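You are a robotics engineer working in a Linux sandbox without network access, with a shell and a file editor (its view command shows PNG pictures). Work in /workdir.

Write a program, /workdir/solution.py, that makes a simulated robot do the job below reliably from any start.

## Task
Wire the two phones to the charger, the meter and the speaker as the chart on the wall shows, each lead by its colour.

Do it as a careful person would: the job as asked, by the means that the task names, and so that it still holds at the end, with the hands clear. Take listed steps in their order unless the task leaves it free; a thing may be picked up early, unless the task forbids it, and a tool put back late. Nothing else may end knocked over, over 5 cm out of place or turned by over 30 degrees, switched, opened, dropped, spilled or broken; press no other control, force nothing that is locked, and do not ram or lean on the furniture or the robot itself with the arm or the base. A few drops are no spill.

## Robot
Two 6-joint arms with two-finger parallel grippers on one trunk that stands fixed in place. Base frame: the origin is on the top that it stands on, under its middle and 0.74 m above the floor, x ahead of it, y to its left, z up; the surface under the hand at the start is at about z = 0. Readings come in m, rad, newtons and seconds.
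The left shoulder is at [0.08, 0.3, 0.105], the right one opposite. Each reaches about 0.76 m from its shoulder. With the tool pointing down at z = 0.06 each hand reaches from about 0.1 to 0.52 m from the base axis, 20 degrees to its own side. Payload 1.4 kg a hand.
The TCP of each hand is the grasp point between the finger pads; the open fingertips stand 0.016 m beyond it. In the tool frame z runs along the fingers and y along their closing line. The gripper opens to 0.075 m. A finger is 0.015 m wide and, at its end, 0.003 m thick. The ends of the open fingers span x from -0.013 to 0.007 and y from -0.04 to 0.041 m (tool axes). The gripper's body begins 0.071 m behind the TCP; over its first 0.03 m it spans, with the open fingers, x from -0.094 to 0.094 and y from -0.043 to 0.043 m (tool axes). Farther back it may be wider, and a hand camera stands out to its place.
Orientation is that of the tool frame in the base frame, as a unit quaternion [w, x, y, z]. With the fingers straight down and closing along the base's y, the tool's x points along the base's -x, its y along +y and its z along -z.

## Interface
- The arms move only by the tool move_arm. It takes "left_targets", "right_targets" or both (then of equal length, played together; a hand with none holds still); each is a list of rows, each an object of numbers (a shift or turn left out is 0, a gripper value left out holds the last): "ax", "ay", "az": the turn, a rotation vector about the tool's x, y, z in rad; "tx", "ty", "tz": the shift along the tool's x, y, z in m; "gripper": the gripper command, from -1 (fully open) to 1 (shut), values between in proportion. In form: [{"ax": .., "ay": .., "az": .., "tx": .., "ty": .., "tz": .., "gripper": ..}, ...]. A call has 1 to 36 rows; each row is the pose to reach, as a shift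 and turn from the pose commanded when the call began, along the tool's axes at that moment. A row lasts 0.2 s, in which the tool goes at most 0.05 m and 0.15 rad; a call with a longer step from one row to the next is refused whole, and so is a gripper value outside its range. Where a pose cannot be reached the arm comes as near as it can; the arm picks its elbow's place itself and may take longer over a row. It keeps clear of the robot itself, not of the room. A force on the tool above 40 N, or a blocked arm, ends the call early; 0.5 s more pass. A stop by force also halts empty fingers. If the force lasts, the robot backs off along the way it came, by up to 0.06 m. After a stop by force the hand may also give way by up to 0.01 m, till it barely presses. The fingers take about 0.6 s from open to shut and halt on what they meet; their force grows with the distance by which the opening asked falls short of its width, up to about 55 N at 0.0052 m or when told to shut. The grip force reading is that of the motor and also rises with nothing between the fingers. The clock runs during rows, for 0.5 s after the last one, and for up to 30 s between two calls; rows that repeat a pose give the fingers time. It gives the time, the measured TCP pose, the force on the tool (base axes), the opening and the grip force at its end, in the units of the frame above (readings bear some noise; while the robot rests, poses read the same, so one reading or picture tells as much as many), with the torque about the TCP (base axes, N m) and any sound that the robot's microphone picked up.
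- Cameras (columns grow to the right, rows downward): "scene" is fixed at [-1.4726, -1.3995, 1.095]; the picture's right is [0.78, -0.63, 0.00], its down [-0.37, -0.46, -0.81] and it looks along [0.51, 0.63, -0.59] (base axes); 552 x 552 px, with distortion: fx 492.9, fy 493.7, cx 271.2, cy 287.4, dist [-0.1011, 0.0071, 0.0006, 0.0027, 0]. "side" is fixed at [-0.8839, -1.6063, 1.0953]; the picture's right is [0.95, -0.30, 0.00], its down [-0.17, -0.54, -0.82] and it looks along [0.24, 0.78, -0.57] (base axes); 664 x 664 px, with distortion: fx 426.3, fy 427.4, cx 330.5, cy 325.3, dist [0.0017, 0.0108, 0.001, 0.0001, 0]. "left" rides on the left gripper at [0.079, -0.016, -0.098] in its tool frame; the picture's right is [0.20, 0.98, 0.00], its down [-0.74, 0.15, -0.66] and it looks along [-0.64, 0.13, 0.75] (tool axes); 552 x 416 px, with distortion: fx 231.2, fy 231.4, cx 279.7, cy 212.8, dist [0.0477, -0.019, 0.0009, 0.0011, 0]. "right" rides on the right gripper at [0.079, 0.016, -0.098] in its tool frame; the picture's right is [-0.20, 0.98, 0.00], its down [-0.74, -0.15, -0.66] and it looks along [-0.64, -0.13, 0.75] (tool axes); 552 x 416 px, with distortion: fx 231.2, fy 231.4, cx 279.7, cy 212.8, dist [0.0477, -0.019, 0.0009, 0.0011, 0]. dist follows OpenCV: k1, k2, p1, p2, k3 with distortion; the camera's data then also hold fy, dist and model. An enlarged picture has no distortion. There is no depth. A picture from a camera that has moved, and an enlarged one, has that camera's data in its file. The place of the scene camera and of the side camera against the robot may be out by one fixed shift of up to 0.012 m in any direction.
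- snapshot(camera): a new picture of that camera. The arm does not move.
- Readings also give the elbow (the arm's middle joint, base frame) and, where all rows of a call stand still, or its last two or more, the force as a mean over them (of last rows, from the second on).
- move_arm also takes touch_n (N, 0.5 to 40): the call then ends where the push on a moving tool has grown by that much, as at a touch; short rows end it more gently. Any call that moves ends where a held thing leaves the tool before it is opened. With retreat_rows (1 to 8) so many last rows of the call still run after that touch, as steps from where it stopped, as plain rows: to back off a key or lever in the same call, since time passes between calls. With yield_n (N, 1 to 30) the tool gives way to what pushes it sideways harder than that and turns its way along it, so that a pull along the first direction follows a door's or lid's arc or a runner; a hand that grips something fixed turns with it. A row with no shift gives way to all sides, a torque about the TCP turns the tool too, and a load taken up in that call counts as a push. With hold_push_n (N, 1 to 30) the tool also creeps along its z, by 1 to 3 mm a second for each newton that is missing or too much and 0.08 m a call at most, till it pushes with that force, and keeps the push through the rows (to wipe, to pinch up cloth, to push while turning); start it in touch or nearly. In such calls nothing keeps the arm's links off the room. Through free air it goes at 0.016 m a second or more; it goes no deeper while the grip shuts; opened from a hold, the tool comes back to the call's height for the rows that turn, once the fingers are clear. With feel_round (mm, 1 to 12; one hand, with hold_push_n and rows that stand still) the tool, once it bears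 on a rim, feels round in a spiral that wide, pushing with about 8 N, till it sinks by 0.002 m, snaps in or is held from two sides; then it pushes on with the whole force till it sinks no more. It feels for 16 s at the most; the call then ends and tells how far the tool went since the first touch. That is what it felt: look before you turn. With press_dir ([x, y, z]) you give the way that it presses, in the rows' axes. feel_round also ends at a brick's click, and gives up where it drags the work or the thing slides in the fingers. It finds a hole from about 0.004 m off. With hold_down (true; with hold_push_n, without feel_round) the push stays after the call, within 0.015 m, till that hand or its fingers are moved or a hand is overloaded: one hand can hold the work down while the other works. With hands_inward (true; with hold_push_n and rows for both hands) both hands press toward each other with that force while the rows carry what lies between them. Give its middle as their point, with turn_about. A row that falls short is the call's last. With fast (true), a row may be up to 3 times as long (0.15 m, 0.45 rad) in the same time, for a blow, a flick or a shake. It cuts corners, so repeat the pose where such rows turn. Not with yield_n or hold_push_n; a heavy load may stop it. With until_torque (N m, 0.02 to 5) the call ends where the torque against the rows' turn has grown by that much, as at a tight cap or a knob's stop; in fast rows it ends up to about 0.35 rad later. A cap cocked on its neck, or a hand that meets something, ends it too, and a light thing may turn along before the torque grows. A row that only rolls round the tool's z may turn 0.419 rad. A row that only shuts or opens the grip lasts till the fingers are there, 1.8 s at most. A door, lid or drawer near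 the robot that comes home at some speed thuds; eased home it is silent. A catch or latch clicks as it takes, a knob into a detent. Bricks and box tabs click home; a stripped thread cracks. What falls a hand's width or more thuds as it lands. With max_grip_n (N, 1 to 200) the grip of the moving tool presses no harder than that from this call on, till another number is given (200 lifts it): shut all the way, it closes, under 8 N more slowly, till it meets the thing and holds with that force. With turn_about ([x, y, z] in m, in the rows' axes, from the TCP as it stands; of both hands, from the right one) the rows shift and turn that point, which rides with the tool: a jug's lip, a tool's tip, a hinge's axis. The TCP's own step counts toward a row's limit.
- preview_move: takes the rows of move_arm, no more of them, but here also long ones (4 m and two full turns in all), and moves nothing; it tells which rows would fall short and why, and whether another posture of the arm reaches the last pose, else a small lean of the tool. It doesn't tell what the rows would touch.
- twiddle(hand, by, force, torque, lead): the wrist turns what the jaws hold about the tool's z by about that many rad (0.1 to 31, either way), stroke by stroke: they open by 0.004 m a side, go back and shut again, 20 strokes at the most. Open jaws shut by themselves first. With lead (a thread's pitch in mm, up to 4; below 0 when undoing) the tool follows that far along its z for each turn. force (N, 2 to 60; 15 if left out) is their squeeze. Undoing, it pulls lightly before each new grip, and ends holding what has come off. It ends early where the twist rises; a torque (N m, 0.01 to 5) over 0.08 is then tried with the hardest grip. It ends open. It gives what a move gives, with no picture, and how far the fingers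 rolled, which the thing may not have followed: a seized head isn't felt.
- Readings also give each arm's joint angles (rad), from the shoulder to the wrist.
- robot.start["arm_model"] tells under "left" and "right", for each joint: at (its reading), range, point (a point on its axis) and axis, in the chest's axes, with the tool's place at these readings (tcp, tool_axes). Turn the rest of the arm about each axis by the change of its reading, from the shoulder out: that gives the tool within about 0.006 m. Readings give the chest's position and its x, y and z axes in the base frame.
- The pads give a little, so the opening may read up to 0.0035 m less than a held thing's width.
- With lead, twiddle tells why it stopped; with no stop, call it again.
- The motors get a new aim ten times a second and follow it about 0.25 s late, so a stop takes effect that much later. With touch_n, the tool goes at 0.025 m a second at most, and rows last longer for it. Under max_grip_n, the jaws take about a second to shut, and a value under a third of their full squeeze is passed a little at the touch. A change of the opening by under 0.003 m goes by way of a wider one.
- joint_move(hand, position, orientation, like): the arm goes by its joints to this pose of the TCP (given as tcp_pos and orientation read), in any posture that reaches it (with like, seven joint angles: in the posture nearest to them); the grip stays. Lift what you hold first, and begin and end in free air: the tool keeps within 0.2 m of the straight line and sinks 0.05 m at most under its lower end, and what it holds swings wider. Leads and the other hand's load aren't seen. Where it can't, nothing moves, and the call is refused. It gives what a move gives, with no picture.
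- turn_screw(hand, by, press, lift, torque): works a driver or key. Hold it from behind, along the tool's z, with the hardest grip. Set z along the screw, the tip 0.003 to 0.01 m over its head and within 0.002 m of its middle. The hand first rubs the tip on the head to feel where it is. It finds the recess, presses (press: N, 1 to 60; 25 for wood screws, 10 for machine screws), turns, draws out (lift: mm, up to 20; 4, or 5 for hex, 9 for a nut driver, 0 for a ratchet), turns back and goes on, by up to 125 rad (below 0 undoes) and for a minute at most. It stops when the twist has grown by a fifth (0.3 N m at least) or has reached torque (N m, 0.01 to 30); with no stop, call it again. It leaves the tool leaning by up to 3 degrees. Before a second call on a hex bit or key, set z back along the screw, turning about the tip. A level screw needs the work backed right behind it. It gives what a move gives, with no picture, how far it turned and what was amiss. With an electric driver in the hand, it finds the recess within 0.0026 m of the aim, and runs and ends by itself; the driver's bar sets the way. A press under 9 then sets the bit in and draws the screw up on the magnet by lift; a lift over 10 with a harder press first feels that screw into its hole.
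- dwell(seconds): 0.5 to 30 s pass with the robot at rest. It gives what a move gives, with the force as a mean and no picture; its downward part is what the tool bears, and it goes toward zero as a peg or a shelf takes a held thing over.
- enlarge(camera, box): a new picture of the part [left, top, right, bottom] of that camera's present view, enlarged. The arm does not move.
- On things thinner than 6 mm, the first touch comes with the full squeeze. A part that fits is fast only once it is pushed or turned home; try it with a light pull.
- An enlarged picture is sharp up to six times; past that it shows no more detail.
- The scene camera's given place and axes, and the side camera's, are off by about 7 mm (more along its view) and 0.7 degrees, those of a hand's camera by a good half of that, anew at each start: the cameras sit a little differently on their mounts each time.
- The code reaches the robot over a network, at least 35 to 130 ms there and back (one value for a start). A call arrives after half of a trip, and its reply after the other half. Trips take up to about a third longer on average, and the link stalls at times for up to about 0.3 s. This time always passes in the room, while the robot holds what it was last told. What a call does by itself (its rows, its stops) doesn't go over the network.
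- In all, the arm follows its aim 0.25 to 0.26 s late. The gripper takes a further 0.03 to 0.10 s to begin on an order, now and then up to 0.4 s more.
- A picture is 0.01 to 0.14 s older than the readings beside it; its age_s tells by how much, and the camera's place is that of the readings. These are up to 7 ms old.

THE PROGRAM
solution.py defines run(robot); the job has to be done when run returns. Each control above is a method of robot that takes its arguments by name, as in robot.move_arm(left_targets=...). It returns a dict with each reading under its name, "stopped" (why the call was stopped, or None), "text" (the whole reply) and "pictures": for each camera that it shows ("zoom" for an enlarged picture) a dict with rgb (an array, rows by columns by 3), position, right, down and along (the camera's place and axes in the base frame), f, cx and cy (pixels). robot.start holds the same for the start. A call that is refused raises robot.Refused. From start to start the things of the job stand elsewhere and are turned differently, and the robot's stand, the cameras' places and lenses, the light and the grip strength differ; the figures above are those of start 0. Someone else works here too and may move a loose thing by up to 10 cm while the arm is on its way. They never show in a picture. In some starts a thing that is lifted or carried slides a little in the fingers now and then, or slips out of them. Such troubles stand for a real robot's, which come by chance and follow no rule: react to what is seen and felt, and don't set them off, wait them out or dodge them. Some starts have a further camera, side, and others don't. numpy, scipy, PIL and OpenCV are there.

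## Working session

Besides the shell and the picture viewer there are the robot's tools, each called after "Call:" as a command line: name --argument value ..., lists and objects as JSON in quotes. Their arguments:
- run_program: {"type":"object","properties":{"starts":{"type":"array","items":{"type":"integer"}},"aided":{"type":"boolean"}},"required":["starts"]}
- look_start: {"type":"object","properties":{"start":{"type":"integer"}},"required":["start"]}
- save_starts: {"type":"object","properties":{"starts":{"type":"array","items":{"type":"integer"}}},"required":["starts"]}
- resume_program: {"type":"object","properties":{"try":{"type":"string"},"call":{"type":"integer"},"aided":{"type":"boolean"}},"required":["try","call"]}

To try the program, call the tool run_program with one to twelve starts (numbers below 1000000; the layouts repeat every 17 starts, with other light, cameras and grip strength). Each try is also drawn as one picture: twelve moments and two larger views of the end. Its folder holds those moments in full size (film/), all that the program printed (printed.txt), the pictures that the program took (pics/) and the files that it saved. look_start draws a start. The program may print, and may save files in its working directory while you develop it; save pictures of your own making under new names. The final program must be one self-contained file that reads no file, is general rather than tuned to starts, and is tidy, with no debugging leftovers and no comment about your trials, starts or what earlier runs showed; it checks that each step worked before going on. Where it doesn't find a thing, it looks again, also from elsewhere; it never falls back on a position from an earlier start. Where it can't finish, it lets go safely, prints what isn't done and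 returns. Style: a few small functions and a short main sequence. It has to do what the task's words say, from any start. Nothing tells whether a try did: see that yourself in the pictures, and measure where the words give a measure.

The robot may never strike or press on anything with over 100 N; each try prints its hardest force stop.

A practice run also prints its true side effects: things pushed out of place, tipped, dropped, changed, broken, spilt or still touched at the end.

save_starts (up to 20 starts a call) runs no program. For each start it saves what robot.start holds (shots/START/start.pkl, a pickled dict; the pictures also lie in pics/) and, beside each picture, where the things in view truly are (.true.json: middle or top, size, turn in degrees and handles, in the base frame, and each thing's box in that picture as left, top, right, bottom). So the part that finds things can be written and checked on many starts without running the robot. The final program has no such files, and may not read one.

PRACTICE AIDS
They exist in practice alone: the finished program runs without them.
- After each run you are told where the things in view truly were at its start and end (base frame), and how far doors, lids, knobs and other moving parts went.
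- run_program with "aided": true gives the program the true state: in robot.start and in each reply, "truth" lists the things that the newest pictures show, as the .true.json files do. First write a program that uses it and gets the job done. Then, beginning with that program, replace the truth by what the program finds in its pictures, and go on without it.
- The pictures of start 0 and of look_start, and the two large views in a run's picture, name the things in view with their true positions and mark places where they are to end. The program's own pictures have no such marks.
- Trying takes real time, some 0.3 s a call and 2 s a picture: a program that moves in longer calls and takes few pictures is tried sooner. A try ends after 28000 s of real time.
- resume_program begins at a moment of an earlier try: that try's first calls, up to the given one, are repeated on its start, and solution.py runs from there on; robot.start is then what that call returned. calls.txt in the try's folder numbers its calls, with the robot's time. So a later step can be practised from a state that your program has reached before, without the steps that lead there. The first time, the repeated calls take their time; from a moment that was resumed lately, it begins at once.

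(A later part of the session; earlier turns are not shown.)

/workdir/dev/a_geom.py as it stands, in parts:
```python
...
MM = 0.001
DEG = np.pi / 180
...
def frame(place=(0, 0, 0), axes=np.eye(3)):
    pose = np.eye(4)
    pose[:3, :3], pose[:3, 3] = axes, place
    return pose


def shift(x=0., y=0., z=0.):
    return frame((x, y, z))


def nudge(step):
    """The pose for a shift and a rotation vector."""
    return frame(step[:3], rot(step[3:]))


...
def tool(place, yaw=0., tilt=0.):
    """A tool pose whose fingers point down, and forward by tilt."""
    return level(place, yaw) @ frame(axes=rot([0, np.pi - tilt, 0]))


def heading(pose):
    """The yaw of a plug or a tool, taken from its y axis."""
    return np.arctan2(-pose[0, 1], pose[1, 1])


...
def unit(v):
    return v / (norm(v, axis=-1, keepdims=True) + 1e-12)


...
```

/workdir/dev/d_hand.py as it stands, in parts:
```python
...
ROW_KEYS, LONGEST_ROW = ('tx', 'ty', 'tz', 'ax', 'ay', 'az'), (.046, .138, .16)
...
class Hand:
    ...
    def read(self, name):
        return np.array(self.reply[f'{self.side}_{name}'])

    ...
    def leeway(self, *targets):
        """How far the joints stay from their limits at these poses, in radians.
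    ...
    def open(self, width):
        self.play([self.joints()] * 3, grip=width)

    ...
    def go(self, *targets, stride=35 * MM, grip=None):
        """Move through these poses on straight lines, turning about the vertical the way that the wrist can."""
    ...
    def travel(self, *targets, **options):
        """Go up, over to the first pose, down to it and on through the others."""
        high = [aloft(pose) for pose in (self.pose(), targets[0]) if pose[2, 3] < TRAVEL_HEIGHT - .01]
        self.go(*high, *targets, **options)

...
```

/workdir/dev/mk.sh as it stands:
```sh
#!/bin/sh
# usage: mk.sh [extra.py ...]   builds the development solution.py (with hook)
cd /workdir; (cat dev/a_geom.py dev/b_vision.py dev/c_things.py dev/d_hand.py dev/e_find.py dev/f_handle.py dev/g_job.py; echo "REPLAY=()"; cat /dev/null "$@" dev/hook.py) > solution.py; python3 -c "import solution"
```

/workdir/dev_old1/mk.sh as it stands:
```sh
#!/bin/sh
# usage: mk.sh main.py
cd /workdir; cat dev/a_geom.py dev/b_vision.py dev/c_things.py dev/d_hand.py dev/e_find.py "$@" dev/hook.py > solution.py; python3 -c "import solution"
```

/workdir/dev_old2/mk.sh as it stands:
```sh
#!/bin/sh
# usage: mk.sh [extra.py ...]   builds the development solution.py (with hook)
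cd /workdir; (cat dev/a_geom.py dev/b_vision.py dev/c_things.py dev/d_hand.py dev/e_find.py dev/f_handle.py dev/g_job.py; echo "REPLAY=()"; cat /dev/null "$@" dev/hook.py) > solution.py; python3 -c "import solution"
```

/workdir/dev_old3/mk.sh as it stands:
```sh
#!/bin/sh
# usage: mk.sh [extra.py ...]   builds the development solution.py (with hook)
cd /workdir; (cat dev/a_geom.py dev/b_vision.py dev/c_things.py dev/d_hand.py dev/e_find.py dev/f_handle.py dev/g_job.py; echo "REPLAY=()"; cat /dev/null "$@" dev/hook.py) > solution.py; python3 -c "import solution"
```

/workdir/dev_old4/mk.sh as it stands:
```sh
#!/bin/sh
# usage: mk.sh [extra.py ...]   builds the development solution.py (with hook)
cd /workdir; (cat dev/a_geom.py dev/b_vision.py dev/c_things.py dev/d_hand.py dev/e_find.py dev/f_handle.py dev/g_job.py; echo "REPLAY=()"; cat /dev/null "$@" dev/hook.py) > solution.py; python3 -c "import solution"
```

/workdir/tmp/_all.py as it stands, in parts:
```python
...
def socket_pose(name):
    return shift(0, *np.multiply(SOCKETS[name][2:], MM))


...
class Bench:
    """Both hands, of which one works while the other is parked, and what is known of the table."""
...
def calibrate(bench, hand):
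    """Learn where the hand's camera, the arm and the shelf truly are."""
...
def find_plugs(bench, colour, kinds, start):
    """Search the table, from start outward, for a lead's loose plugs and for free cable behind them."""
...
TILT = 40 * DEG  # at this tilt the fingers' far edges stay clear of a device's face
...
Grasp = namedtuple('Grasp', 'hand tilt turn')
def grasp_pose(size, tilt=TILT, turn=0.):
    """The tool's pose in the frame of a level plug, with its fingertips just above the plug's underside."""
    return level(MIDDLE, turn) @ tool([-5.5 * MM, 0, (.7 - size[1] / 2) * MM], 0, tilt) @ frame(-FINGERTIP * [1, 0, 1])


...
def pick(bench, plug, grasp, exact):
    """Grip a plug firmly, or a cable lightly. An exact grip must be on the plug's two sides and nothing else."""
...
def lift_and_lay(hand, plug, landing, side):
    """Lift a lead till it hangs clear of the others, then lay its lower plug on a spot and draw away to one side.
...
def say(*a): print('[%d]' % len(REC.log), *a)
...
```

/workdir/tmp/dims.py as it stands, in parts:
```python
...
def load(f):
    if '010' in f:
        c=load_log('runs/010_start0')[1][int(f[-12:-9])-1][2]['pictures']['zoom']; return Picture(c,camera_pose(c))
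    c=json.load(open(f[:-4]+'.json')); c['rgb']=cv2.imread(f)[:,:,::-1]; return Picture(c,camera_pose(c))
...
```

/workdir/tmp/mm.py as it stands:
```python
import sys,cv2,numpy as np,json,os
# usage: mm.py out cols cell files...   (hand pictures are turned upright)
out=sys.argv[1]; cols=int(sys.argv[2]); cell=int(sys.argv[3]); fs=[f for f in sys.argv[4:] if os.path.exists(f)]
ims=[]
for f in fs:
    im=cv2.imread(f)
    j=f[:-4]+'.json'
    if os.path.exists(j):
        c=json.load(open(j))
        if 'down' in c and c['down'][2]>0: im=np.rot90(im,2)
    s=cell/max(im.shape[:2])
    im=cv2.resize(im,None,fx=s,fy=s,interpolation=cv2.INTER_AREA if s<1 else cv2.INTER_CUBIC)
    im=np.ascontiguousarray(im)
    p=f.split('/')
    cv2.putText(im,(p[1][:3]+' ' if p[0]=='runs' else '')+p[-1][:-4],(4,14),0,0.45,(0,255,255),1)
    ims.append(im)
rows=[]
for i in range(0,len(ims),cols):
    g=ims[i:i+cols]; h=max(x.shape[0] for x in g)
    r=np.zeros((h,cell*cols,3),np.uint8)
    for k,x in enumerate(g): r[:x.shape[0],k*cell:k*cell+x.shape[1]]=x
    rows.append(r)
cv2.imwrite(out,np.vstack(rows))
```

View /workdir/tmp/m.jpg

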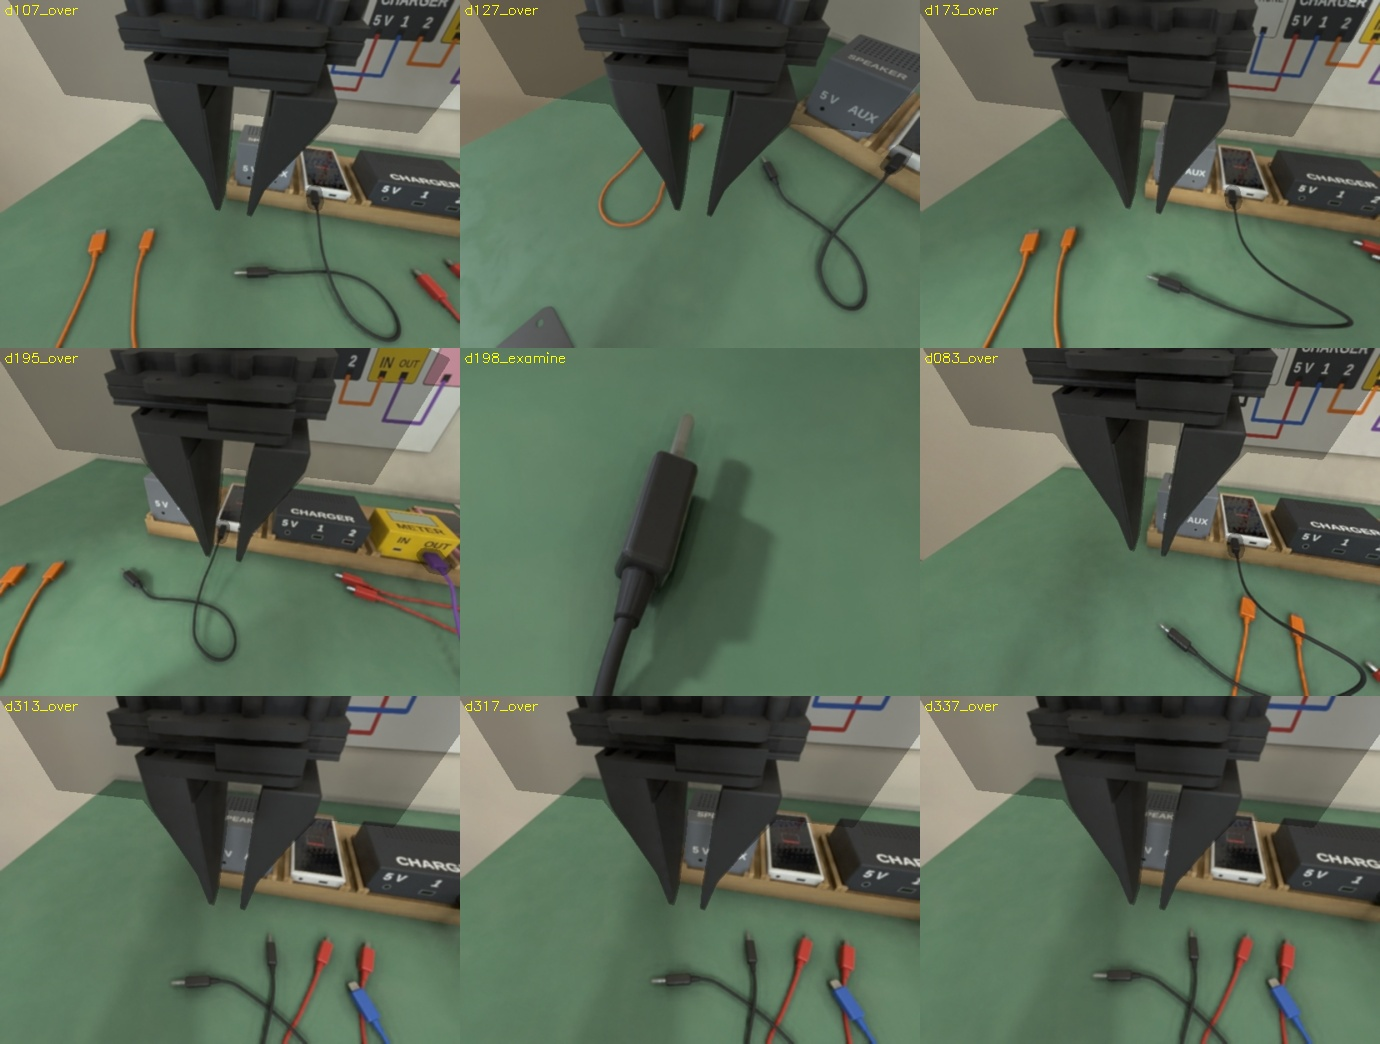

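```bash
cd /workdir && cat tmp/lib.py tmp/mock.py tmp/calls.py
```

```text
import sys,os; os.chdir('/workdir')
FILES=[f for f in ('a_geom.py','b_vision.py','c_things.py','d_hand.py','e_find.py','f_handle.py','g_job.py') if os.path.exists('dev/'+f)]
src='def run(r):pass\n'+''.join(open('dev/'+f).read() for f in FILES)+'\nREPLAY=()\n'+open('dev/hook.py').read()
open('tmp/_all.py','w').write(src)
exec(compile(src,'tmp/_all.py','exec'))
class Fake:
    def __init__(s,start): s.start=start
def montage(ims,cols,cell=460,out='tmp/a.png'):
    ims=[cv2.resize(i,(cell,int(cell*i.shape[0]/i.shape[1])),interpolation=cv2.INTER_AREA) for i in ims]
    h=max(i.shape[0] for i in ims); r=np.zeros((h*-(-len(ims)//cols),cell*cols,3),np.uint8)
    for k,i in enumerate(ims): r[k//cols*h:k//cols*h+i.shape[0],k%cols*cell:k%cols*cell+cell]=i
    cv2.imwrite(out,r)
def load_fits(run):
    start,log=pickle.load(open(run+'/log.pkl','rb')); fits=pickle.load(open(run+'/fits.pkl','rb'))
    def pic(f):
        shot=dict(log[f['n']-1][2]['pictures']['zoom']); shot['rgb']=cv2.imdecode(shot['rgb'],1)
        p=Picture(shot,f['pose'].copy(),f['gains']); p.free=np.unpackbits(f['free'])[:p.free.size].reshape(p.free.shape).astype(np.float32); return p
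    return fits,pic
def load_shown(run,*names):
    start,log=pickle.load(open('runs/'+run+'/log.pkl','rb')); out=[]
    for f in pickle.load(open('runs/'+run+'/shown.pkl','rb')):
        if f['name'] in names:
            shot=dict(log[f['n']-1][2]['pictures']['zoom']); shot['rgb']=cv2.imdecode(shot['rgb'],1)
            p=Picture(shot,f['pose'].copy(),f['gains']); p.free=np.unpackbits(f['free'])[:p.free.size].reshape(p.free.shape).astype(np.float32); p.n=f['n']; p.info=f; p.run=run; out.append(p)
    return out
exec(open('/workdir/tmp/lib.py').read())
import json,glob
VERB=len(sys.argv)>1
def layout(s):
    things={}
    for f in glob.glob(f'shots/{s}/pics/*.true.json'):
        for t in json.load(open(f))['things']: things[(t['name'],tuple(t['centre']))]=t
    ref={'test speaker':(.035,.175),'charge meter':(.03,-.166),'pink phone':(.067,-.263),'bench charger':(.045,-.04)}
    o=[np.array(t['centre'][:2])-ref[t['name']] for t in things.values() if t['name'] in ref][0]
    P={}
    for c in LEAD_COLOURS:
        L=[t for t in things.values() if t['name']==c+' lead']
        if L:
            k=np.array(L[0]['corners'])[:,:2]-o; k=k[np.argsort(k[:,0])]; d=unit(k[2:].mean(0)-k[:2].mean(0)); m=k[2:].mean(0)+.022*d
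            n=np.array([-d[1],d[0]]); P[c]=[level([*(m+sg*.027*n),.005],np.arctan2(d[1],d[0]))@frame(-MIDDLE) for sg in (1,-1)]
        else:
            y={'blue':-.265,'orange':.08}[c]; P[c]=[level([-.12,y+sg*.027,.005]) for sg in (1,-1)]
    return o,P
COL=dict(zip(SOCKETS,('red','black','black','blue','red','blue','orange','orange','purple','purple')))
class Mock:
    Refused=KeyError
    def __init__(s,start): s.start=start; s.r=dict(start); s.t=0; s.calls=0; s.pics=0; s.lim=9
    def move_arm(s,max_grip_n=None,**k):
        (key,rows),=k.items(); side=key.split('_')[0]; h=H[side]; assert 1<=len(rows)<=36
        base=h.reading(); last=np.eye(4); q=h.joints()
        for r in rows:
            p=nudge(np.array([r[k] for k in ROW_KEYS])); g=gap(last,p); assert norm(g[:3])<.05 and norm(g[3:])<.15,g; last=p
            q=h.solve(base@p,lambda j:h.forward(j)[0],q); s.lim=min(s.lim,*(q-h.limits[:,0]),*(h.limits[:,1]-q))
            if 'gripper' in r: s.r[side+'_width']=(1-r['gripper'])/2*.075 or W['size'][0]*MM-.0005
        p=base@last; s.r=dict(s.r); s.r[side+'_tcp_pos']=p[:3,3]; s.r[side+'_orientation']=np.roll(Rotation.from_matrix(p[:3,:3]).as_quat(),1)
        s.r[side+'_joint angles']=np.insert(q,2,0); s.t+=.2*len(rows)+.7; s.r['clock']=round(s.t); s.r['stopped']=None; s.calls+=1
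        return s.r
class Pic:
    def __init__(s,pose): s.pose=pose; s.free=np.zeros((4,4),np.float32); s.hsv=np.zeros((4,4,3),np.float32)
    def cover(s,*a): pass
    def pixels(s,p): return p[...,:2]*0
    def match(s,*a): return [1]
def look(s,*a): R.pics+=1; return Pic(s.pose()@s.eye)
Hand.look=look; Hand.hide_fingers=lambda s,p,*a:p; Hand.calibrate_eye=lambda s:None
see_shelf=lambda h,p:True; show=lambda *a:None; chart_colours=lambda p:tuple(COL.values())
LOG=[]
Mock.dwell=lambda s,**k:s.r
def say(*a):
    if a[0] in('MOVE','PUT','ORDER'): LOG.append(a)
    if VERB and a[0] in('MOVE','PUT','ORDER','SEATED','WAY'): print(*a)
def px(p): return tuple(((np.array(p)[:2]-TABLE[0,0,:2])/MM).astype(int)[::-1].tolist())
_TV=TopView
class TopView:
    pixels=staticmethod(_TV.pixels)
    def __init__(s,p): s.pose=p.pose; s.free=np.ones(TABLE.shape[:2])
    def shows(s,c):
        m=np.zeros(TABLE.shape[:2],np.float32); ends=[]
        for n in SOCKETS:
            if COL[n]==c:
                w=socket_pose(n) if n in B.seated else W[n]
                cv2.line(m,px(carry(w,[0,0,0])),px(carry(w,[-.18,0,0])),1,4); cv2.line(m,px(carry(w,[0,0,0])),px(carry(w,[-.026,0,0])),1,12); ends.append(px(carry(w,[-.19,0,0])))
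        cv2.line(m,*ends,1,4); return m
def spot_plugs(p,c,least): return [W[n] for n in SOCKETS if COL[n]==c and n not in B.seated]
def spot_cable(*a): return []
def examine(p,c,kinds,near):
    n=min((n for n in SOCKETS if COL[n]==c and n not in B.seated),key=lambda n:norm(middle(W[n])-near)); k=SOCKETS[n][1]; return Plug(c,k,PLUGS[k][:2],W[n])
def fit(shape,pics,prior,*a): return prior,None,1.
crowded=lambda *a:False
inspect=lambda *a:None
_push=push
def push(bench,tip,seat,pose):
    def loc(*a):
        bench.hand.heard='snap'; p=bench.hand.look(); p.pose=shift(.004)@p.pose; return p,True
    bench.locate=loc; ok=_push(bench,tip,seat,pose); del bench.locate; return ok
_mp=make_move
def make_move(bench,lead,m):
    W['size']=m.plug.size
    _mp(bench,lead,m); W[m.socket]=level([*(lead.place if m.landing is None else 2*lead.place-m.landing)[:2],.004])@frame(-MIDDLE)
    if m.landing is not None: W[lead.other(m.socket)]=level([*m.landing[:2],.004],-lead.side(m.socket)*.6)@frame(-MIDDLE)
_hp=high_pose
def high_pose(hand,place):
    p=_hp(hand,place)
    if p is None: print('   no high pose',hand.side,place+hand.errors[18:])
    else: say('WAY',place,round(heading(p)/DEG),round(np.arccos(-p[2,2])/DEG))
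    return p
_reach=Hand.reach
def reach(s,t,j):
    try: return _reach(s,t,j)
    except Trouble:
        print("   REACH",[f.name+":%d"%f.lineno for f in traceback.extract_stack()[-5:-1]],s.side,fmt(t),j.round(2),"from",fmt(s.pose()),"leeway",s.leeway(t)); raise
Hand.reach=reach
_B=Bench.__init__
def init(s,robot):
    global H,B; _B(s,robot); H={h.side:h for h in s.hands}; B=s
    for h in s.hands: h.errors[18:20]=O
Bench.__init__=init
VERB=len(sys.argv)==2
for s in map(int,sys.argv[1:] or range(17)):
    O,P=layout(s); W={}
    for c in P:
        for n,p in zip([n for n in SOCKETS if COL[n]==c],P[c]): W[n]=p
    R=Mock(pickle.load(open(f'shots/{s}/start.pkl','rb'))); LOG.clear(); t=time.time(); _main(R)
    print(s,'t',round(R.t),'calls',R.calls,'pics',R.pics,'lim %.2f'%R.lim,'cpu %.0f'%(time.time()-t),' '.join((a[1][:3]+('' if a[5] else '>')+a[6][0]+('' if a[10] is None else '%s%s(%d,%d)'%(SOCKETS[a[2]][1][0],a[9][5:],*a[10]))) if a[0]=='MOVE' else '(%d,%d,%d)'%(a[1][0],a[1][1],a[2]) if a[0]=='PUT' else '|' for a in LOG))
# usage: calls.py RUN a b  : readings after calls a..b (1-based as printed)
exec(open('/workdir/tmp/lib.py').read())
start,log=pickle.load(open('runs/'+sys.argv[1]+'/log.pkl','rb'))
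for i in range(int(sys.argv[2]),int(sys.argv[3])+1):
    n,k,r=log[i-1]
    if n=='enlarge': print(i,'enlarge',k['camera']); continue
    side=[s for s in('left','right') if s+'_targets' in k]; side=side[0] if side else None
    if not side: print(i,n,r.get('heard')); continue
    R=Rotation.from_quat(np.roll(r[side+'_orientation'],-1)).as_matrix(); P=frame(r[side+'_tcp_pos'],R)
    print(i,side,len(k[side+'_targets']),'rows t=%.0f'%r['clock'],np.round(np.array(r[side+'_tcp_pos'])*1000),'yaw %.0f tilt %.0f'%(heading(P)/DEG,np.arccos(-R[2,2])/DEG),'F',r[side+'_ft_force'],'w',r[side+'_width'],np.round(r[side+'_joint angles'],2).tolist(),r.get('heard') or '',(r['stopped'] or '')[:50])
```

```bash
cd /workdir && cat > tmp/traj.py <<'E'
# usage: traj.py RUN a b [step] : commanded rows (base frame minus shelf offset if given)
exec(open('/workdir/tmp/lib.py').read())
start,log=pickle.load(open('runs/'+sys.argv[1]+'/log.pkl','rb'))
step=int(sys.argv[4]) if len(sys.argv)>4 else 3
for i in range(int(sys.argv[2]),int(sys.argv[3])+1):
    n,k,r=log[i-1]
    side=[s for s in('left','right') if s+'_targets' in k]
    if not side: print(i,n); continue
    side=side[0]; r0=[l[2] for l in log[:i-1] if side+'_tcp_pos' in l[2]][-1]
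    P=frame(r0[side+'_tcp_pos'],Rotation.from_quat(np.roll(r0[side+'_orientation'],-1)).as_matrix())
    rows=k[side+'_targets']; out=[]
    for row in rows[::-step][::-1]:
        Q=P@nudge(np.array([row[c] for c in ROW_KEYS])); out.append('(%d %d %d y%d t%d)'%(*Q[:3,3]*1000,heading(Q)/DEG,np.arccos(-Q[2,2])/DEG))
    print(i,side,' '.join(out))
E
echo black7; python3 tmp/traj.py 020_start7 78 83; echo purple8; python3 tmp/traj.py 020_start8 49 55;  echo black8; python3 tmp/traj.py 020_start8 148 153; echo black16; python3 tmp/traj.py 020_start16 50 55; grep -h "shelf \[" runs/020_*/printed.txt
```

```text
black7
78 left (309 277 20 y59 t42)
79 left (308 277 38 y59 t42) (316 290 67 y54 t42) (327 309 85 y47 t42) (338 328 103 y40 t42) (360 367 138 y25 t42) (375 392 180 y16 t41) (374 392 240 y16 t41) (374 392 311 y16 t44) (374 392 361 y16 t47) (362 391 431 y17 t62) (353 391 478 y17 t72)
80 left (368 364 475 y12 t71) (383 335 478 y6 t72)
81 dwell
82 left (382 336 467 y6 t69) (384 335 430 y6 t61) (386 335 393 y6 t52) (376 307 362 y0 t49) (365 279 331 y-4 t46) (354 251 300 y-9 t43) (342 228 266 y-14 t42) (328 218 226 y-17 t42) (315 207 186 y-20 t42) (306 200 160 y-22 t42)
83 left (359 226 127 y-9 t42) (394 244 85 y0 t42) (394 244 44 y0 t42)
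purple8
49 right (387 -111 8 y-20 t33)
50 right (387 -110 44 y-20 t33) (407 -122 77 y-5 t32) (427 -133 112 y9 t32) (440 -141 157 y19 t32) (440 -140 217 y19 t32) (443 -139 284 y20 t40) (432 -138 350 y21 t50) (395 -138 403 y24 t58) (370 -137 439 y26 t63)
51 right (380 -151 438 y24 t62) (398 -179 439 y18 t63)
52 dwell
53 right (395 -180 401 y18 t55) (393 -181 362 y17 t47) (381 -155 333 y21 t43) (369 -130 305 y26 t39) (357 -105 276 y30 t35) (345 -86 243 y33 t32) (332 -77 203 y36 t32) (318 -68 163 y38 t32) (310 -62 137 y40 t32)
54 right (321 -73 129 y35 t32) (350 -100 111 y21 t32) (378 -128 93 y7 t32) (397 -147 62 y-1 t32) (397 -147 22 y-1 t32)
55 enlarge
black8
148 left (377 267 28 y-2 t44)
149 left (377 266 45 y-2 t44) (401 265 103 y-4 t43) (437 263 163 y-6 t43) (436 263 222 y-6 t43) (434 263 287 y-6 t44) (433 263 337 y-6 t46) (419 264 380 y-6 t51) (376 264 437 y-7 t61) (348 265 474 y-7 t68)
150 left (362 243 473 y-11 t70) (375 219 475 y-14 t73)
151 dwell
152 left (375 220 464 y-15 t70) (378 219 428 y-15 t61) (380 218 392 y-15 t52) (369 190 362 y-20 t50) (358 161 332 y-25 t47) (347 133 302 y-31 t44) (335 111 268 y-35 t43) (322 100 229 y-38 t43) (309 89 189 y-41 t43) (300 82 162 y-43 t43)
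153 left (336 104 141 y-27 t43) (369 124 120 y-12 t42) (391 138 86 y-1 t42) (391 138 45 y-1 t42)
black16
50 left (397 268 29 y-33 t44)
51 left (397 268 64 y-33 t44) (416 231 114 y-24 t44) (435 194 164 y-15 t43) (435 194 224 y-15 t43) (434 194 289 y-15 t44) (434 195 339 y-15 t47) (419 195 384 y-15 t52) (376 195 442 y-18 t65) (347 196 481 y-19 t73)
52 left (377 216 481 y-14 t73)
53 dwell
54 left (376 216 469 y-14 t70) (379 215 432 y-14 t62) (382 215 396 y-14 t53) (370 186 365 y-19 t50) (359 158 335 y-24 t48) (348 129 304 y-29 t45) (335 106 270 y-34 t43) (321 95 230 y-37 t43) (307 85 190 y-40 t43) (298 78 164 y-42 t43)
55 left (335 100 143 y-26 t43) (368 122 122 y-10 t42) (390 137 87 y0 t42) (391 137 46 y0 t42)
[14] right eye [  85.12   20.16 -101.48] shelf [426.92 101.91   0.95] 6
[29] left eye [ 78.33 -15.75 -94.81] shelf [414.75 102.78   3.56] 6
[14] right eye [ 81.79  13.27 -95.64] shelf [468.31  49.49   0.61] 6
[29] left eye [ 79.63 -15.92 -90.64] shelf [450.17  53.14   2.66] 6
[14] right eye [ 83.55  16.35 -97.49] shelf [465.9  147.69   0.65] 6
[29] left eye [ 77.26 -11.68 -93.89] shelf [456.92 151.17   3.3 ] 6
[14] right eye [ 78.92  15.17 -98.57] shelf [493.61  46.29   0.77] 6
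[29] left eye [ 79.47 -19.11 -97.49] shelf [459.66  52.97  -0.91] 6
```

```bash
cd /workdir && python3 - <<'E'
import json,glob
seen={}
for f in glob.glob('shots/[0-3]/pics/*.true.json'):
    for t in json.load(open(f))['things']:
        if 'lead' in t['name']: seen.setdefault(t['name'],set()).add(tuple(t['size']) if 'size' in t else None)
for k,v in seen.items(): print(k,v)
E
cd runs; python3 ../tmp/mm.py /workdir/tmp/m.jpg 3 460 020_start8/d076_over.jpg 020_start8/d324_over.jpg 020_start8/d546_over.jpg 020_start16/d157_over.jpg 020_start16/d228_over.jpg 020_start16/d340_over.jpg 020_start12/d570_over.jpg 020_start12/d209_over.jpg 020_start16/d432_over.jpg
```

```text
black lead {None}
orange lead {None}
red lead {None}
purple lead {None}
blue lead {None}
```

View /workdir/tmp/m.jpg

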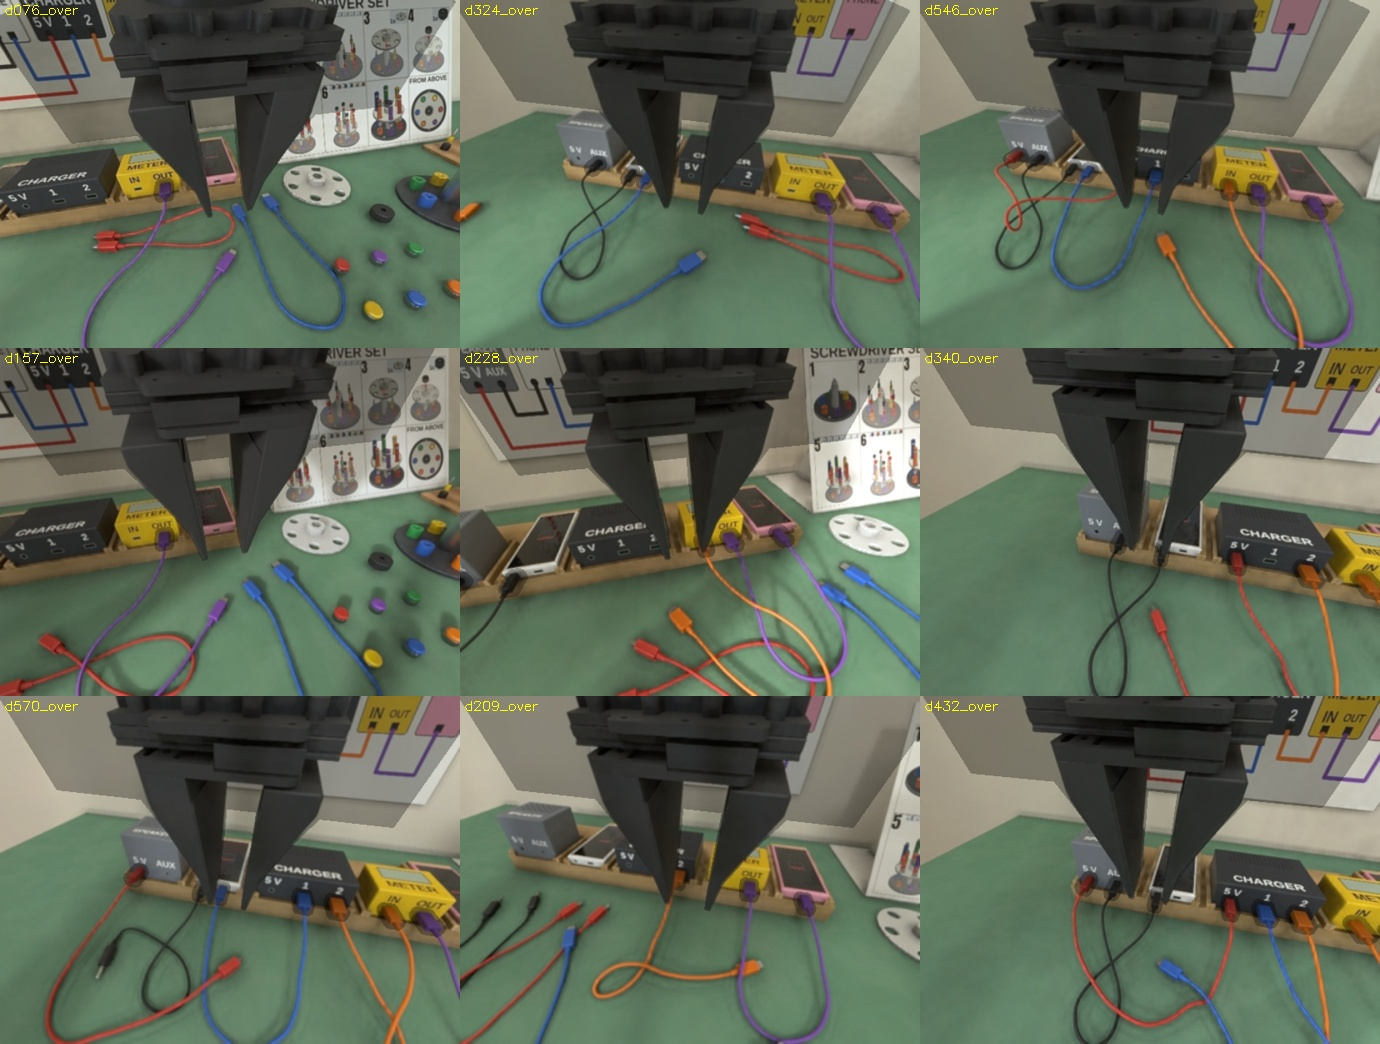

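```bash
cd /workdir && python3 - <<'E'
import json,glob
for f in glob.glob('shots/8/pics/*.true.json'):
    print(f,[t['name'] for t in json.load(open(f))['things']])
    for t in json.load(open(f))['things']:
        if 'black p' in t['name'] or 'black l' in t['name']: print(t)
E
cat dev/x8.py; python3 -c "
import pickle,numpy as np
s=pickle.load(open('/workdir/shots/8/start.pkl','rb')); print(np.array(s['arm_model']['left']['range']))"
```

```text
shots/8/pics/000_side.true.json ['black lead', 'black plug', 'black plug', 'orange lead', 'orange plug', 'orange plug', 'red lead', 'red plug', 'red plug', 'purple lead', 'purple plug', 'purple plug', 'blue lead', 'blue plug', 'blue plug', 'test speaker']
{'name': 'black lead', 'centre': [0.283, 0.241, 0.002], 'corners': [[0.22, 0.26, 0.002], [0.221, 0.224, 0.002], [0.365, 0.213, 0.005], [0.366, 0.267, 0.005]], 'top_z': 0.005, 'box': [344, 190, 379, 208]}
{'name': 'black plug', 'centre': [0.388, 0.266, 0.005], 'size': [0.01, 0.01, 0.049], 'yaw': -91.0, 'tilt': 90, 'foot_top_z': [0.0, 0.01], 'box': [367, 186, 375, 190]}
{'name': 'black plug', 'centre': [0.387, 0.212, 0.005], 'size': [0.01, 0.01, 0.049], 'yaw': -91.0, 'tilt': 90, 'foot_top_z': [0.0, 0.01], 'box': [379, 190, 386, 195]}
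shots/8/pics/000_scene.true.json ['black lead', 'black plug', 'black plug', 'orange lead', 'orange plug', 'orange plug', 'red lead', 'red plug', 'red plug', 'purple lead', 'purple plug', 'purple plug', 'blue lead', 'blue plug', 'blue plug', 'test speaker']
{'name': 'black lead', 'centre': [0.283, 0.241, 0.002], 'corners': [[0.22, 0.26, 0.002], [0.221, 0.224, 0.002], [0.365, 0.213, 0.005], [0.366, 0.267, 0.005]], 'top_z': 0.005}
{'name': 'black plug', 'centre': [0.388, 0.266, 0.005], 'size': [0.01, 0.01, 0.049], 'yaw': -91.0, 'tilt': 90, 'foot_top_z': [0.0, 0.01]}
{'name': 'black plug', 'centre': [0.387, 0.212, 0.005], 'size': [0.01, 0.01, 0.049], 'yaw': -91.0, 'tilt': 90, 'foot_top_z': [0.0, 0.01]}
shots/8/pics/000_right.true.json ['black lead', 'black plug', 'black plug', 'orange lead', 'orange plug', 'orange plug', 'red lead', 'red plug', 'red plug', 'purple lead', 'purple plug', 'purple plug', 'blue lead', 'blue plug', 'blue plug', 'test speaker']
{'name': 'black lead', 'centre': [0.283, 0.241, 0.002], 'corners': [[0.22, 0.26, 0.002], [0.221, 0.224, 0.002], [0.365, 0.213, 0.005], [0.366, 0.267, 0.005]], 'top_z': 0.005}
{'name': 'black plug', 'centre': [0.388, 0.266, 0.005], 'size': [0.01, 0.01, 0.049], 'yaw': -91.0, 'tilt': 90, 'foot_top_z': [0.0, 0.01]}
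{'name': 'black plug', 'centre': [0.387, 0.212, 0.005], 'size': [0.01, 0.01, 0.049], 'yaw': -91.0, 'tilt': 90, 'foot_top_z': [0.0, 0.01]}
shots/8/pics/000_left.true.json ['black lead', 'black plug', 'black plug', 'orange lead', 'orange plug', 'orange plug', 'red lead', 'red plug', 'red plug', 'purple lead', 'purple plug', 'purple plug', 'blue lead', 'blue plug', 'blue plug', 'test speaker']
{'name': 'black lead', 'centre': [0.283, 0.241, 0.002], 'corners': [[0.22, 0.26, 0.002], [0.221, 0.224, 0.002], [0.365, 0.213, 0.005], [0.366, 0.267, 0.005]], 'top_z': 0.005, 'box': [182, -6, 284, 93]}
{'name': 'black plug', 'centre': [0.388, 0.266, 0.005], 'size': [0.01, 0.01, 0.049], 'yaw': -91.0, 'tilt': 90, 'foot_top_z': [0.0, 0.01], 'box': [243, 91, 260, 149]}
{'name': 'black plug', 'centre': [0.387, 0.212, 0.005], 'size': [0.01, 0.01, 0.049], 'yaw': -91.0, 'tilt': 90, 'foot_top_z': [0.0, 0.01], 'box': [178, 70, 195, 134]}
def high_pose(hand, place, extra):
    away = np.array(place[:2]) + hand.errors[18:20] - hand.points[0, :2]
    for more, tilt in product((extra, extra / 2, 0), range(40, 125, 5)):
        pose = tool(place, np.arctan2(away[1], away[0]) + more, tilt * DEG)
        if hand.leeway(pose) > .1: return pose
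    raise Trouble('high')
def run(robot):
    bench = Bench(robot)
    for hand in bench.hands: calibrate(bench, hand)
    right, left = bench.hands
    y0 = 0
    for colour, hand, names, ya, yb in (('black', left, ['speaker AUX', 'white phone jack'], .17, .25), ('purple', right, ['meter OUT', 'pink phone USB'], -.11, -.19)):
        bench.places.update(dict.fromkeys(names, np.array([-.13, (ya + yb) / 2 - y0, 0])))
        for trial, (fav, extra) in enumerate(((1, 30), (0, 0), (1, 0), (0, 20))):
          try:
            bench.use(hand)
            plugs = find_plugs(bench, colour, names)
            say('PLUGS', [(p.size, fmt(p.pose)) for p in plugs.values()])
            S, A = (np.array([ya, yb]) if fav else np.array([yb, ya])) - y0
            s = np.sign(A - S)
            plug = plugs[names[int(s > 0)]]
            grasp = [g for g in possible_grasps(bench, plug) if g.hand is hand][0]
            pick(bench, plug, grasp)
            x, y = middle(plug.pose)[:2]
            turn = -s * extra * DEG
            hand.go(aloft(hand.pose()), *[high_pose(hand, (-.14, y, z), 0) for z in (.22, .34, .46)], stride=25 * MM)
            way = [(-.1, A, .46), (-.1, A, .46), (-.1, A, .38), (-.14, A - s * .11, .27), (-.18, A - s * .16, .15)]
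            poses = [high_pose(hand, p, turn) for p in way]
            say('WAY', colour, fav, extra, 'A', round(A * 1000), 'S', round(S * 1000), [(round(heading(p) / DEG), round(np.arccos(-p[2, 2]) / DEG)) for p in poses])
            hand.go(poses[0], stride=20 * MM); robot.dwell(seconds=1)
            hand.go(*poses[2:], shift(-.06, S, .045) @ grasp_pose(plug.size, grasp.tilt, grasp.turn), stride=15 * MM)
            hand.go(shift(-.06, S, .006) @ grasp_pose(plug.size, grasp.tilt, grasp.turn), stride=10 * MM)
            let_go(hand)
            bench.places.update(dict.fromkeys(names, np.array([-.11, (A + S) / 2, 0])))
          except (Trouble, IndexError) as t:
            say('TROUBLE', t); let_go(hand)
        try:
            plugs = find_plugs(bench, colour, names)
            say('PLUGS', [(p.size, fmt(p.pose)) for p in plugs.values()])
        except Trouble as t: say('TROUBLE', t)
    for i in range(40): print('.' * 60)
[[-2.58309  3.01942]
 [-1.53589  2.05949]
 [ 0.       0.     ]
 [ 0.03491  3.05433]
 [-1.53589  1.53589]
 [ 0.03491  3.10669]
 [-2.05949  2.05949]]
```

```bash
cd /workdir && cat > dev/x9.py <<'E'
def hp(hand, place, extra):
    away = np.array(place[:2]) + hand.errors[18:20] - hand.points[0, :2]
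    for more, tilt in product((extra, extra * .7, extra * .4, 0, .4, -.4), (*range(40, 125, 5), 30, 20)):
        pose = tool(place, np.arctan2(away[1], away[0]) + more, tilt * DEG)
        if hand.leeway(pose) > .1: return pose
def run(robot):
    bench = Bench(robot)
    for hand in bench.hands: calibrate(bench, hand)
    right, hand = bench.hands
    plugs = find_plugs(bench, 'black', ['jack', 'jack'], np.array([-.12, .18, 0]))
    plug = plugs[0]
    pick(bench, plug, Grasp(hand, TILT, 0), True)
    lift_and_lay(hand, plug, np.array([-.12, .18, 0]), -1)
    base, back = ((-.04, .1), (-.08, .13)), ((-.07, .06), (-.1, .08))
    V = dict(A=(-1, (-.12, .18), 0, base), B=(-1, (-.12, .18), 50, base), C=(-1, (-.12, .18), 0, back), D=(-1, (-.12, .18), 50, back),
             E=(-1, (-.09, .18), 0, ((-.09, .04), (-.13, .05))), F=(-1, (-.12, .23), 0, base), G=(-1, (-.1, .2), 50, ((-.06, .08), (-.11, .1))),
             H=(1, (-.12, .075), 0, base), I=(1, (-.12, .075), 50, base), J=(1, (-.12, .075), 0, back))
    for name, (side, landing, extra, (p1, p2)) in 2 * list(V.items()):
      try:
        x, y = landing + .04 * unit(landing + hand.errors[18:20] - hand.points[0, :2])
        seat = socket_pose('speaker AUX' if side > 0 else 'white phone jack')
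        e = side * extra * DEG
        rise = [hp(hand, (-.09, y, z), 0) for z in (.15, .25, .35)] + [hp(hand, (x, y, .46), e)]
        way = [hp(hand, p, e) for p in ((x, y, .38), (x + p1[0], y + side * p1[1], .27), (x + p2[0], y + side * p2[1], .15))]
        hand.go(*[p for p in rise if p is not None], stride=25 * MM); robot.dwell(seconds=1.5)
        hand.go(*[p for p in way if p is not None], stride=15 * MM)
        hand.travel(shift(-.05, seat[1, 3], .022) @ grasp_pose(plug.size), seat @ shift(-.022) @ grasp_pose(plug.size), stride=25 * MM)
        truth = robot.snapshot(camera='scene')['truth']
        things = truth['things'] if isinstance(truth, dict) else truth
        O = hand.errors[18:]
        lead = [t for t in things if t['name'] == 'black lead']
        low = [t for t in things if t['name'] == 'black plug' and t['centre'][2] < .02]
        say('RESULT', name, [None if p is None else (round(heading(p) / DEG), round(np.arccos(-p[2, 2]) / DEG)) for p in way],
            [(np.round((t['centre'] - O) * 1000).tolist(), t['yaw'] + 90) for t in low], [np.round((np.array(t['corners']) - O) * 1000).astype(int).tolist() for t in lead])
        hand.go(shift(-.06, seat[1, 3], .06) @ grasp_pose(plug.size))
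      except Trouble as t: say('TROUBLE', name, t)
    print('\n' * 3 + ' ' * 3000 + '.')
E
sh dev/mk.sh dev/x9.py
```

```text
(no output)
```

Call:
run_program --starts '[16,12]' --aided true

```text
start 16: the program ran to its end; ended at 474 s after 166 calls; force stops 0; side effects: ts black lead b is still touched; picture: runs/021_start16/film.png
truly, at the start (base frame, m): black lead middle [0.305, 0.296, 0.002]; black plug middle [0.407, 0.261, 0.005], turned -124.0 degrees; black plug middle [0.377, 0.216, 0.005], turned -124.0 degrees; orange lead middle [0.267, 0.128, 0.002]; orange plug middle [0.373, 0.131, 0.005], turned -103.0 degrees; orange plug middle [0.36, 0.079, 0.004], turned -103.0 degrees; red lead middle [0.255, -0.077, 0.003]; red plug middle [0.319, 0.008, 0.006], turned -52.0 degrees; red plug middle [0.352, -0.035, 0.006], turned -51.0 degrees; purple lead middle [0.317, -0.104, 0.003]; purple plug middle [0.412, -0.06, 0.005], turned -81.0 degrees; purple plug middle [0.421, -0.113, 0.004], turned -81.0 degrees; blue lead middle [0.275, -0.286, 0.002]; blue plug middle [0.366, -0.243, 0.004], turned -72.0 degrees; blue plug middle [0.384, -0.294, 0.005], turned -72.0 degrees; test speaker middle [0.499, 0.225, 0.066], turned -90.0 degrees
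truly, at the end (base frame, m): black lead middle [0.276, 0.216, 0.034]; black plug middle [0.327, 0.145, 0.005], turned -143.0 degrees; black plug middle [0.397, 0.205, 0.06], turned -90.0 degrees; orange lead middle [0.266, 0.124, 0.002]; orange plug middle [0.371, 0.123, 0.005], turned -102.0 degrees; orange plug middle [0.36, 0.079, 0.004], turned -101.0 degrees; red lead middle [0.255, -0.077, 0.003]; red plug middle [0.319, 0.008, 0.006], turned -52.0 degrees; red plug middle [0.352, -0.035, 0.006], turned -51.0 degrees; purple lead middle [0.317, -0.104, 0.003]; purple plug middle [0.412, -0.06, 0.005], turned -81.0 degrees; purple plug middle [0.421, -0.113, 0.004], turned -81.0 degrees; blue lead middle [0.275, -0.286, 0.002]; blue plug middle [0.366, -0.243, 0.004], turned -72.0 degrees; blue plug middle [0.384, -0.294, 0.005], turned -72.0 degrees; test speaker middle [0.499, 0.225, 0.066], turned -90.0 degrees
                                                                                                                                                                                                                                                                                                                                                                                                                                                                                                                                                                                                                                                                                                                                                                                                                                                                                                                                                                                                                                                                                                                                                                                                                                                                                                                                                                                                                                                                                                                     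                                                                                                                                                                                                                                                                                                                                                                                                                                                                                                                                                                                                                                                                                                                                                                                                                                                                                                                                                                                                                                                                             .

start 12: the program ran to its end; ended at 487 s after 172 calls; force stops 0; side effects: ts black lead b is still touched; picture: runs/021_start12/film.png
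truly, at the start (base frame, m): black lead middle [0.227, 0.231, 0.002]; black plug middle [0.316, 0.272, 0.005], turned -66.0 degrees; black plug middle [0.341, 0.226, 0.005], turned -62.0 degrees; orange lead middle [0.186, 0.21, 0.006]; red lead middle [0.24, 0.166, 0.004]; red plug middle [0.339, 0.163, 0.006], turned -108.0 degrees; red plug middle [0.338, 0.117, 0.006], turned -109.0 degrees; purple lead middle [0.157, 0.004, 0.003]; purple plug middle [0.254, 0.057, 0.005], turned -74.0 degrees; blue lead middle [0.106, -0.069, 0.003]; blue plug middle [0.205, -0.069, 0.004], turned -104.0 degrees; blue plug middle [0.203, -0.118, 0.005], turned -104.0 degrees; test speaker middle [0.449, 0.275, 0.066], turned -90.0 degrees; guide disc middle [0.41, -0.335, 0.009], turned -90.0 degrees; lock knob middle [0.315, -0.38, 0.009], turned -90.0 degrees; white phone middle [0.481, 0.178, 0.038], turned -90.0 degrees
truly, at the end (base frame, m): black lead middle [0.234, 0.271, 0.027]; black plug middle [0.291, 0.199, 0.006], turned -139.0 degrees; black plug middle [0.347, 0.258, 0.063], turned -91.0 degrees; orange lead middle [0.23, 0.228, 0.004]; red lead middle [0.244, 0.167, 0.003]; red plug middle [0.346, 0.16, 0.006], turned -108.0 degrees; red plug middle [0.338, 0.118, 0.006], turned -107.0 degrees; purple lead middle [0.157, 0.004, 0.003]; purple plug middle [0.254, 0.057, 0.005], turned -74.0 degrees; blue lead middle [0.106, -0.069, 0.003]; blue plug middle [0.205, -0.069, 0.004], turned -104.0 degrees; blue plug middle [0.203, -0.118, 0.005], turned -104.0 degrees; test speaker middle [0.449, 0.275, 0.066], turned -90.0 degrees; green swivel cap middle [0.258, -0.376, 0.007], turned -90.0 degrees; white phone middle [0.481, 0.178, 0.038], turned -90.0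 degrees; lock knob middle [0.315, -0.38, 0.009], turned -90.0 degrees
                                                                                                                                                                                                                                                                                                                                                                                                                                                                                                                                                                                                                                                                                                                                                                                                                                                                                                                                                                                                                                                                                                                                                                                                                                                                                                                                                                                                                                                                                                                                                                                                                                                                                                                                                                                                                                                                                                                                                                                                                                                                                                                                                                                                                                                                                                                                                                                                                         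                                                                                                                                                                         .
```

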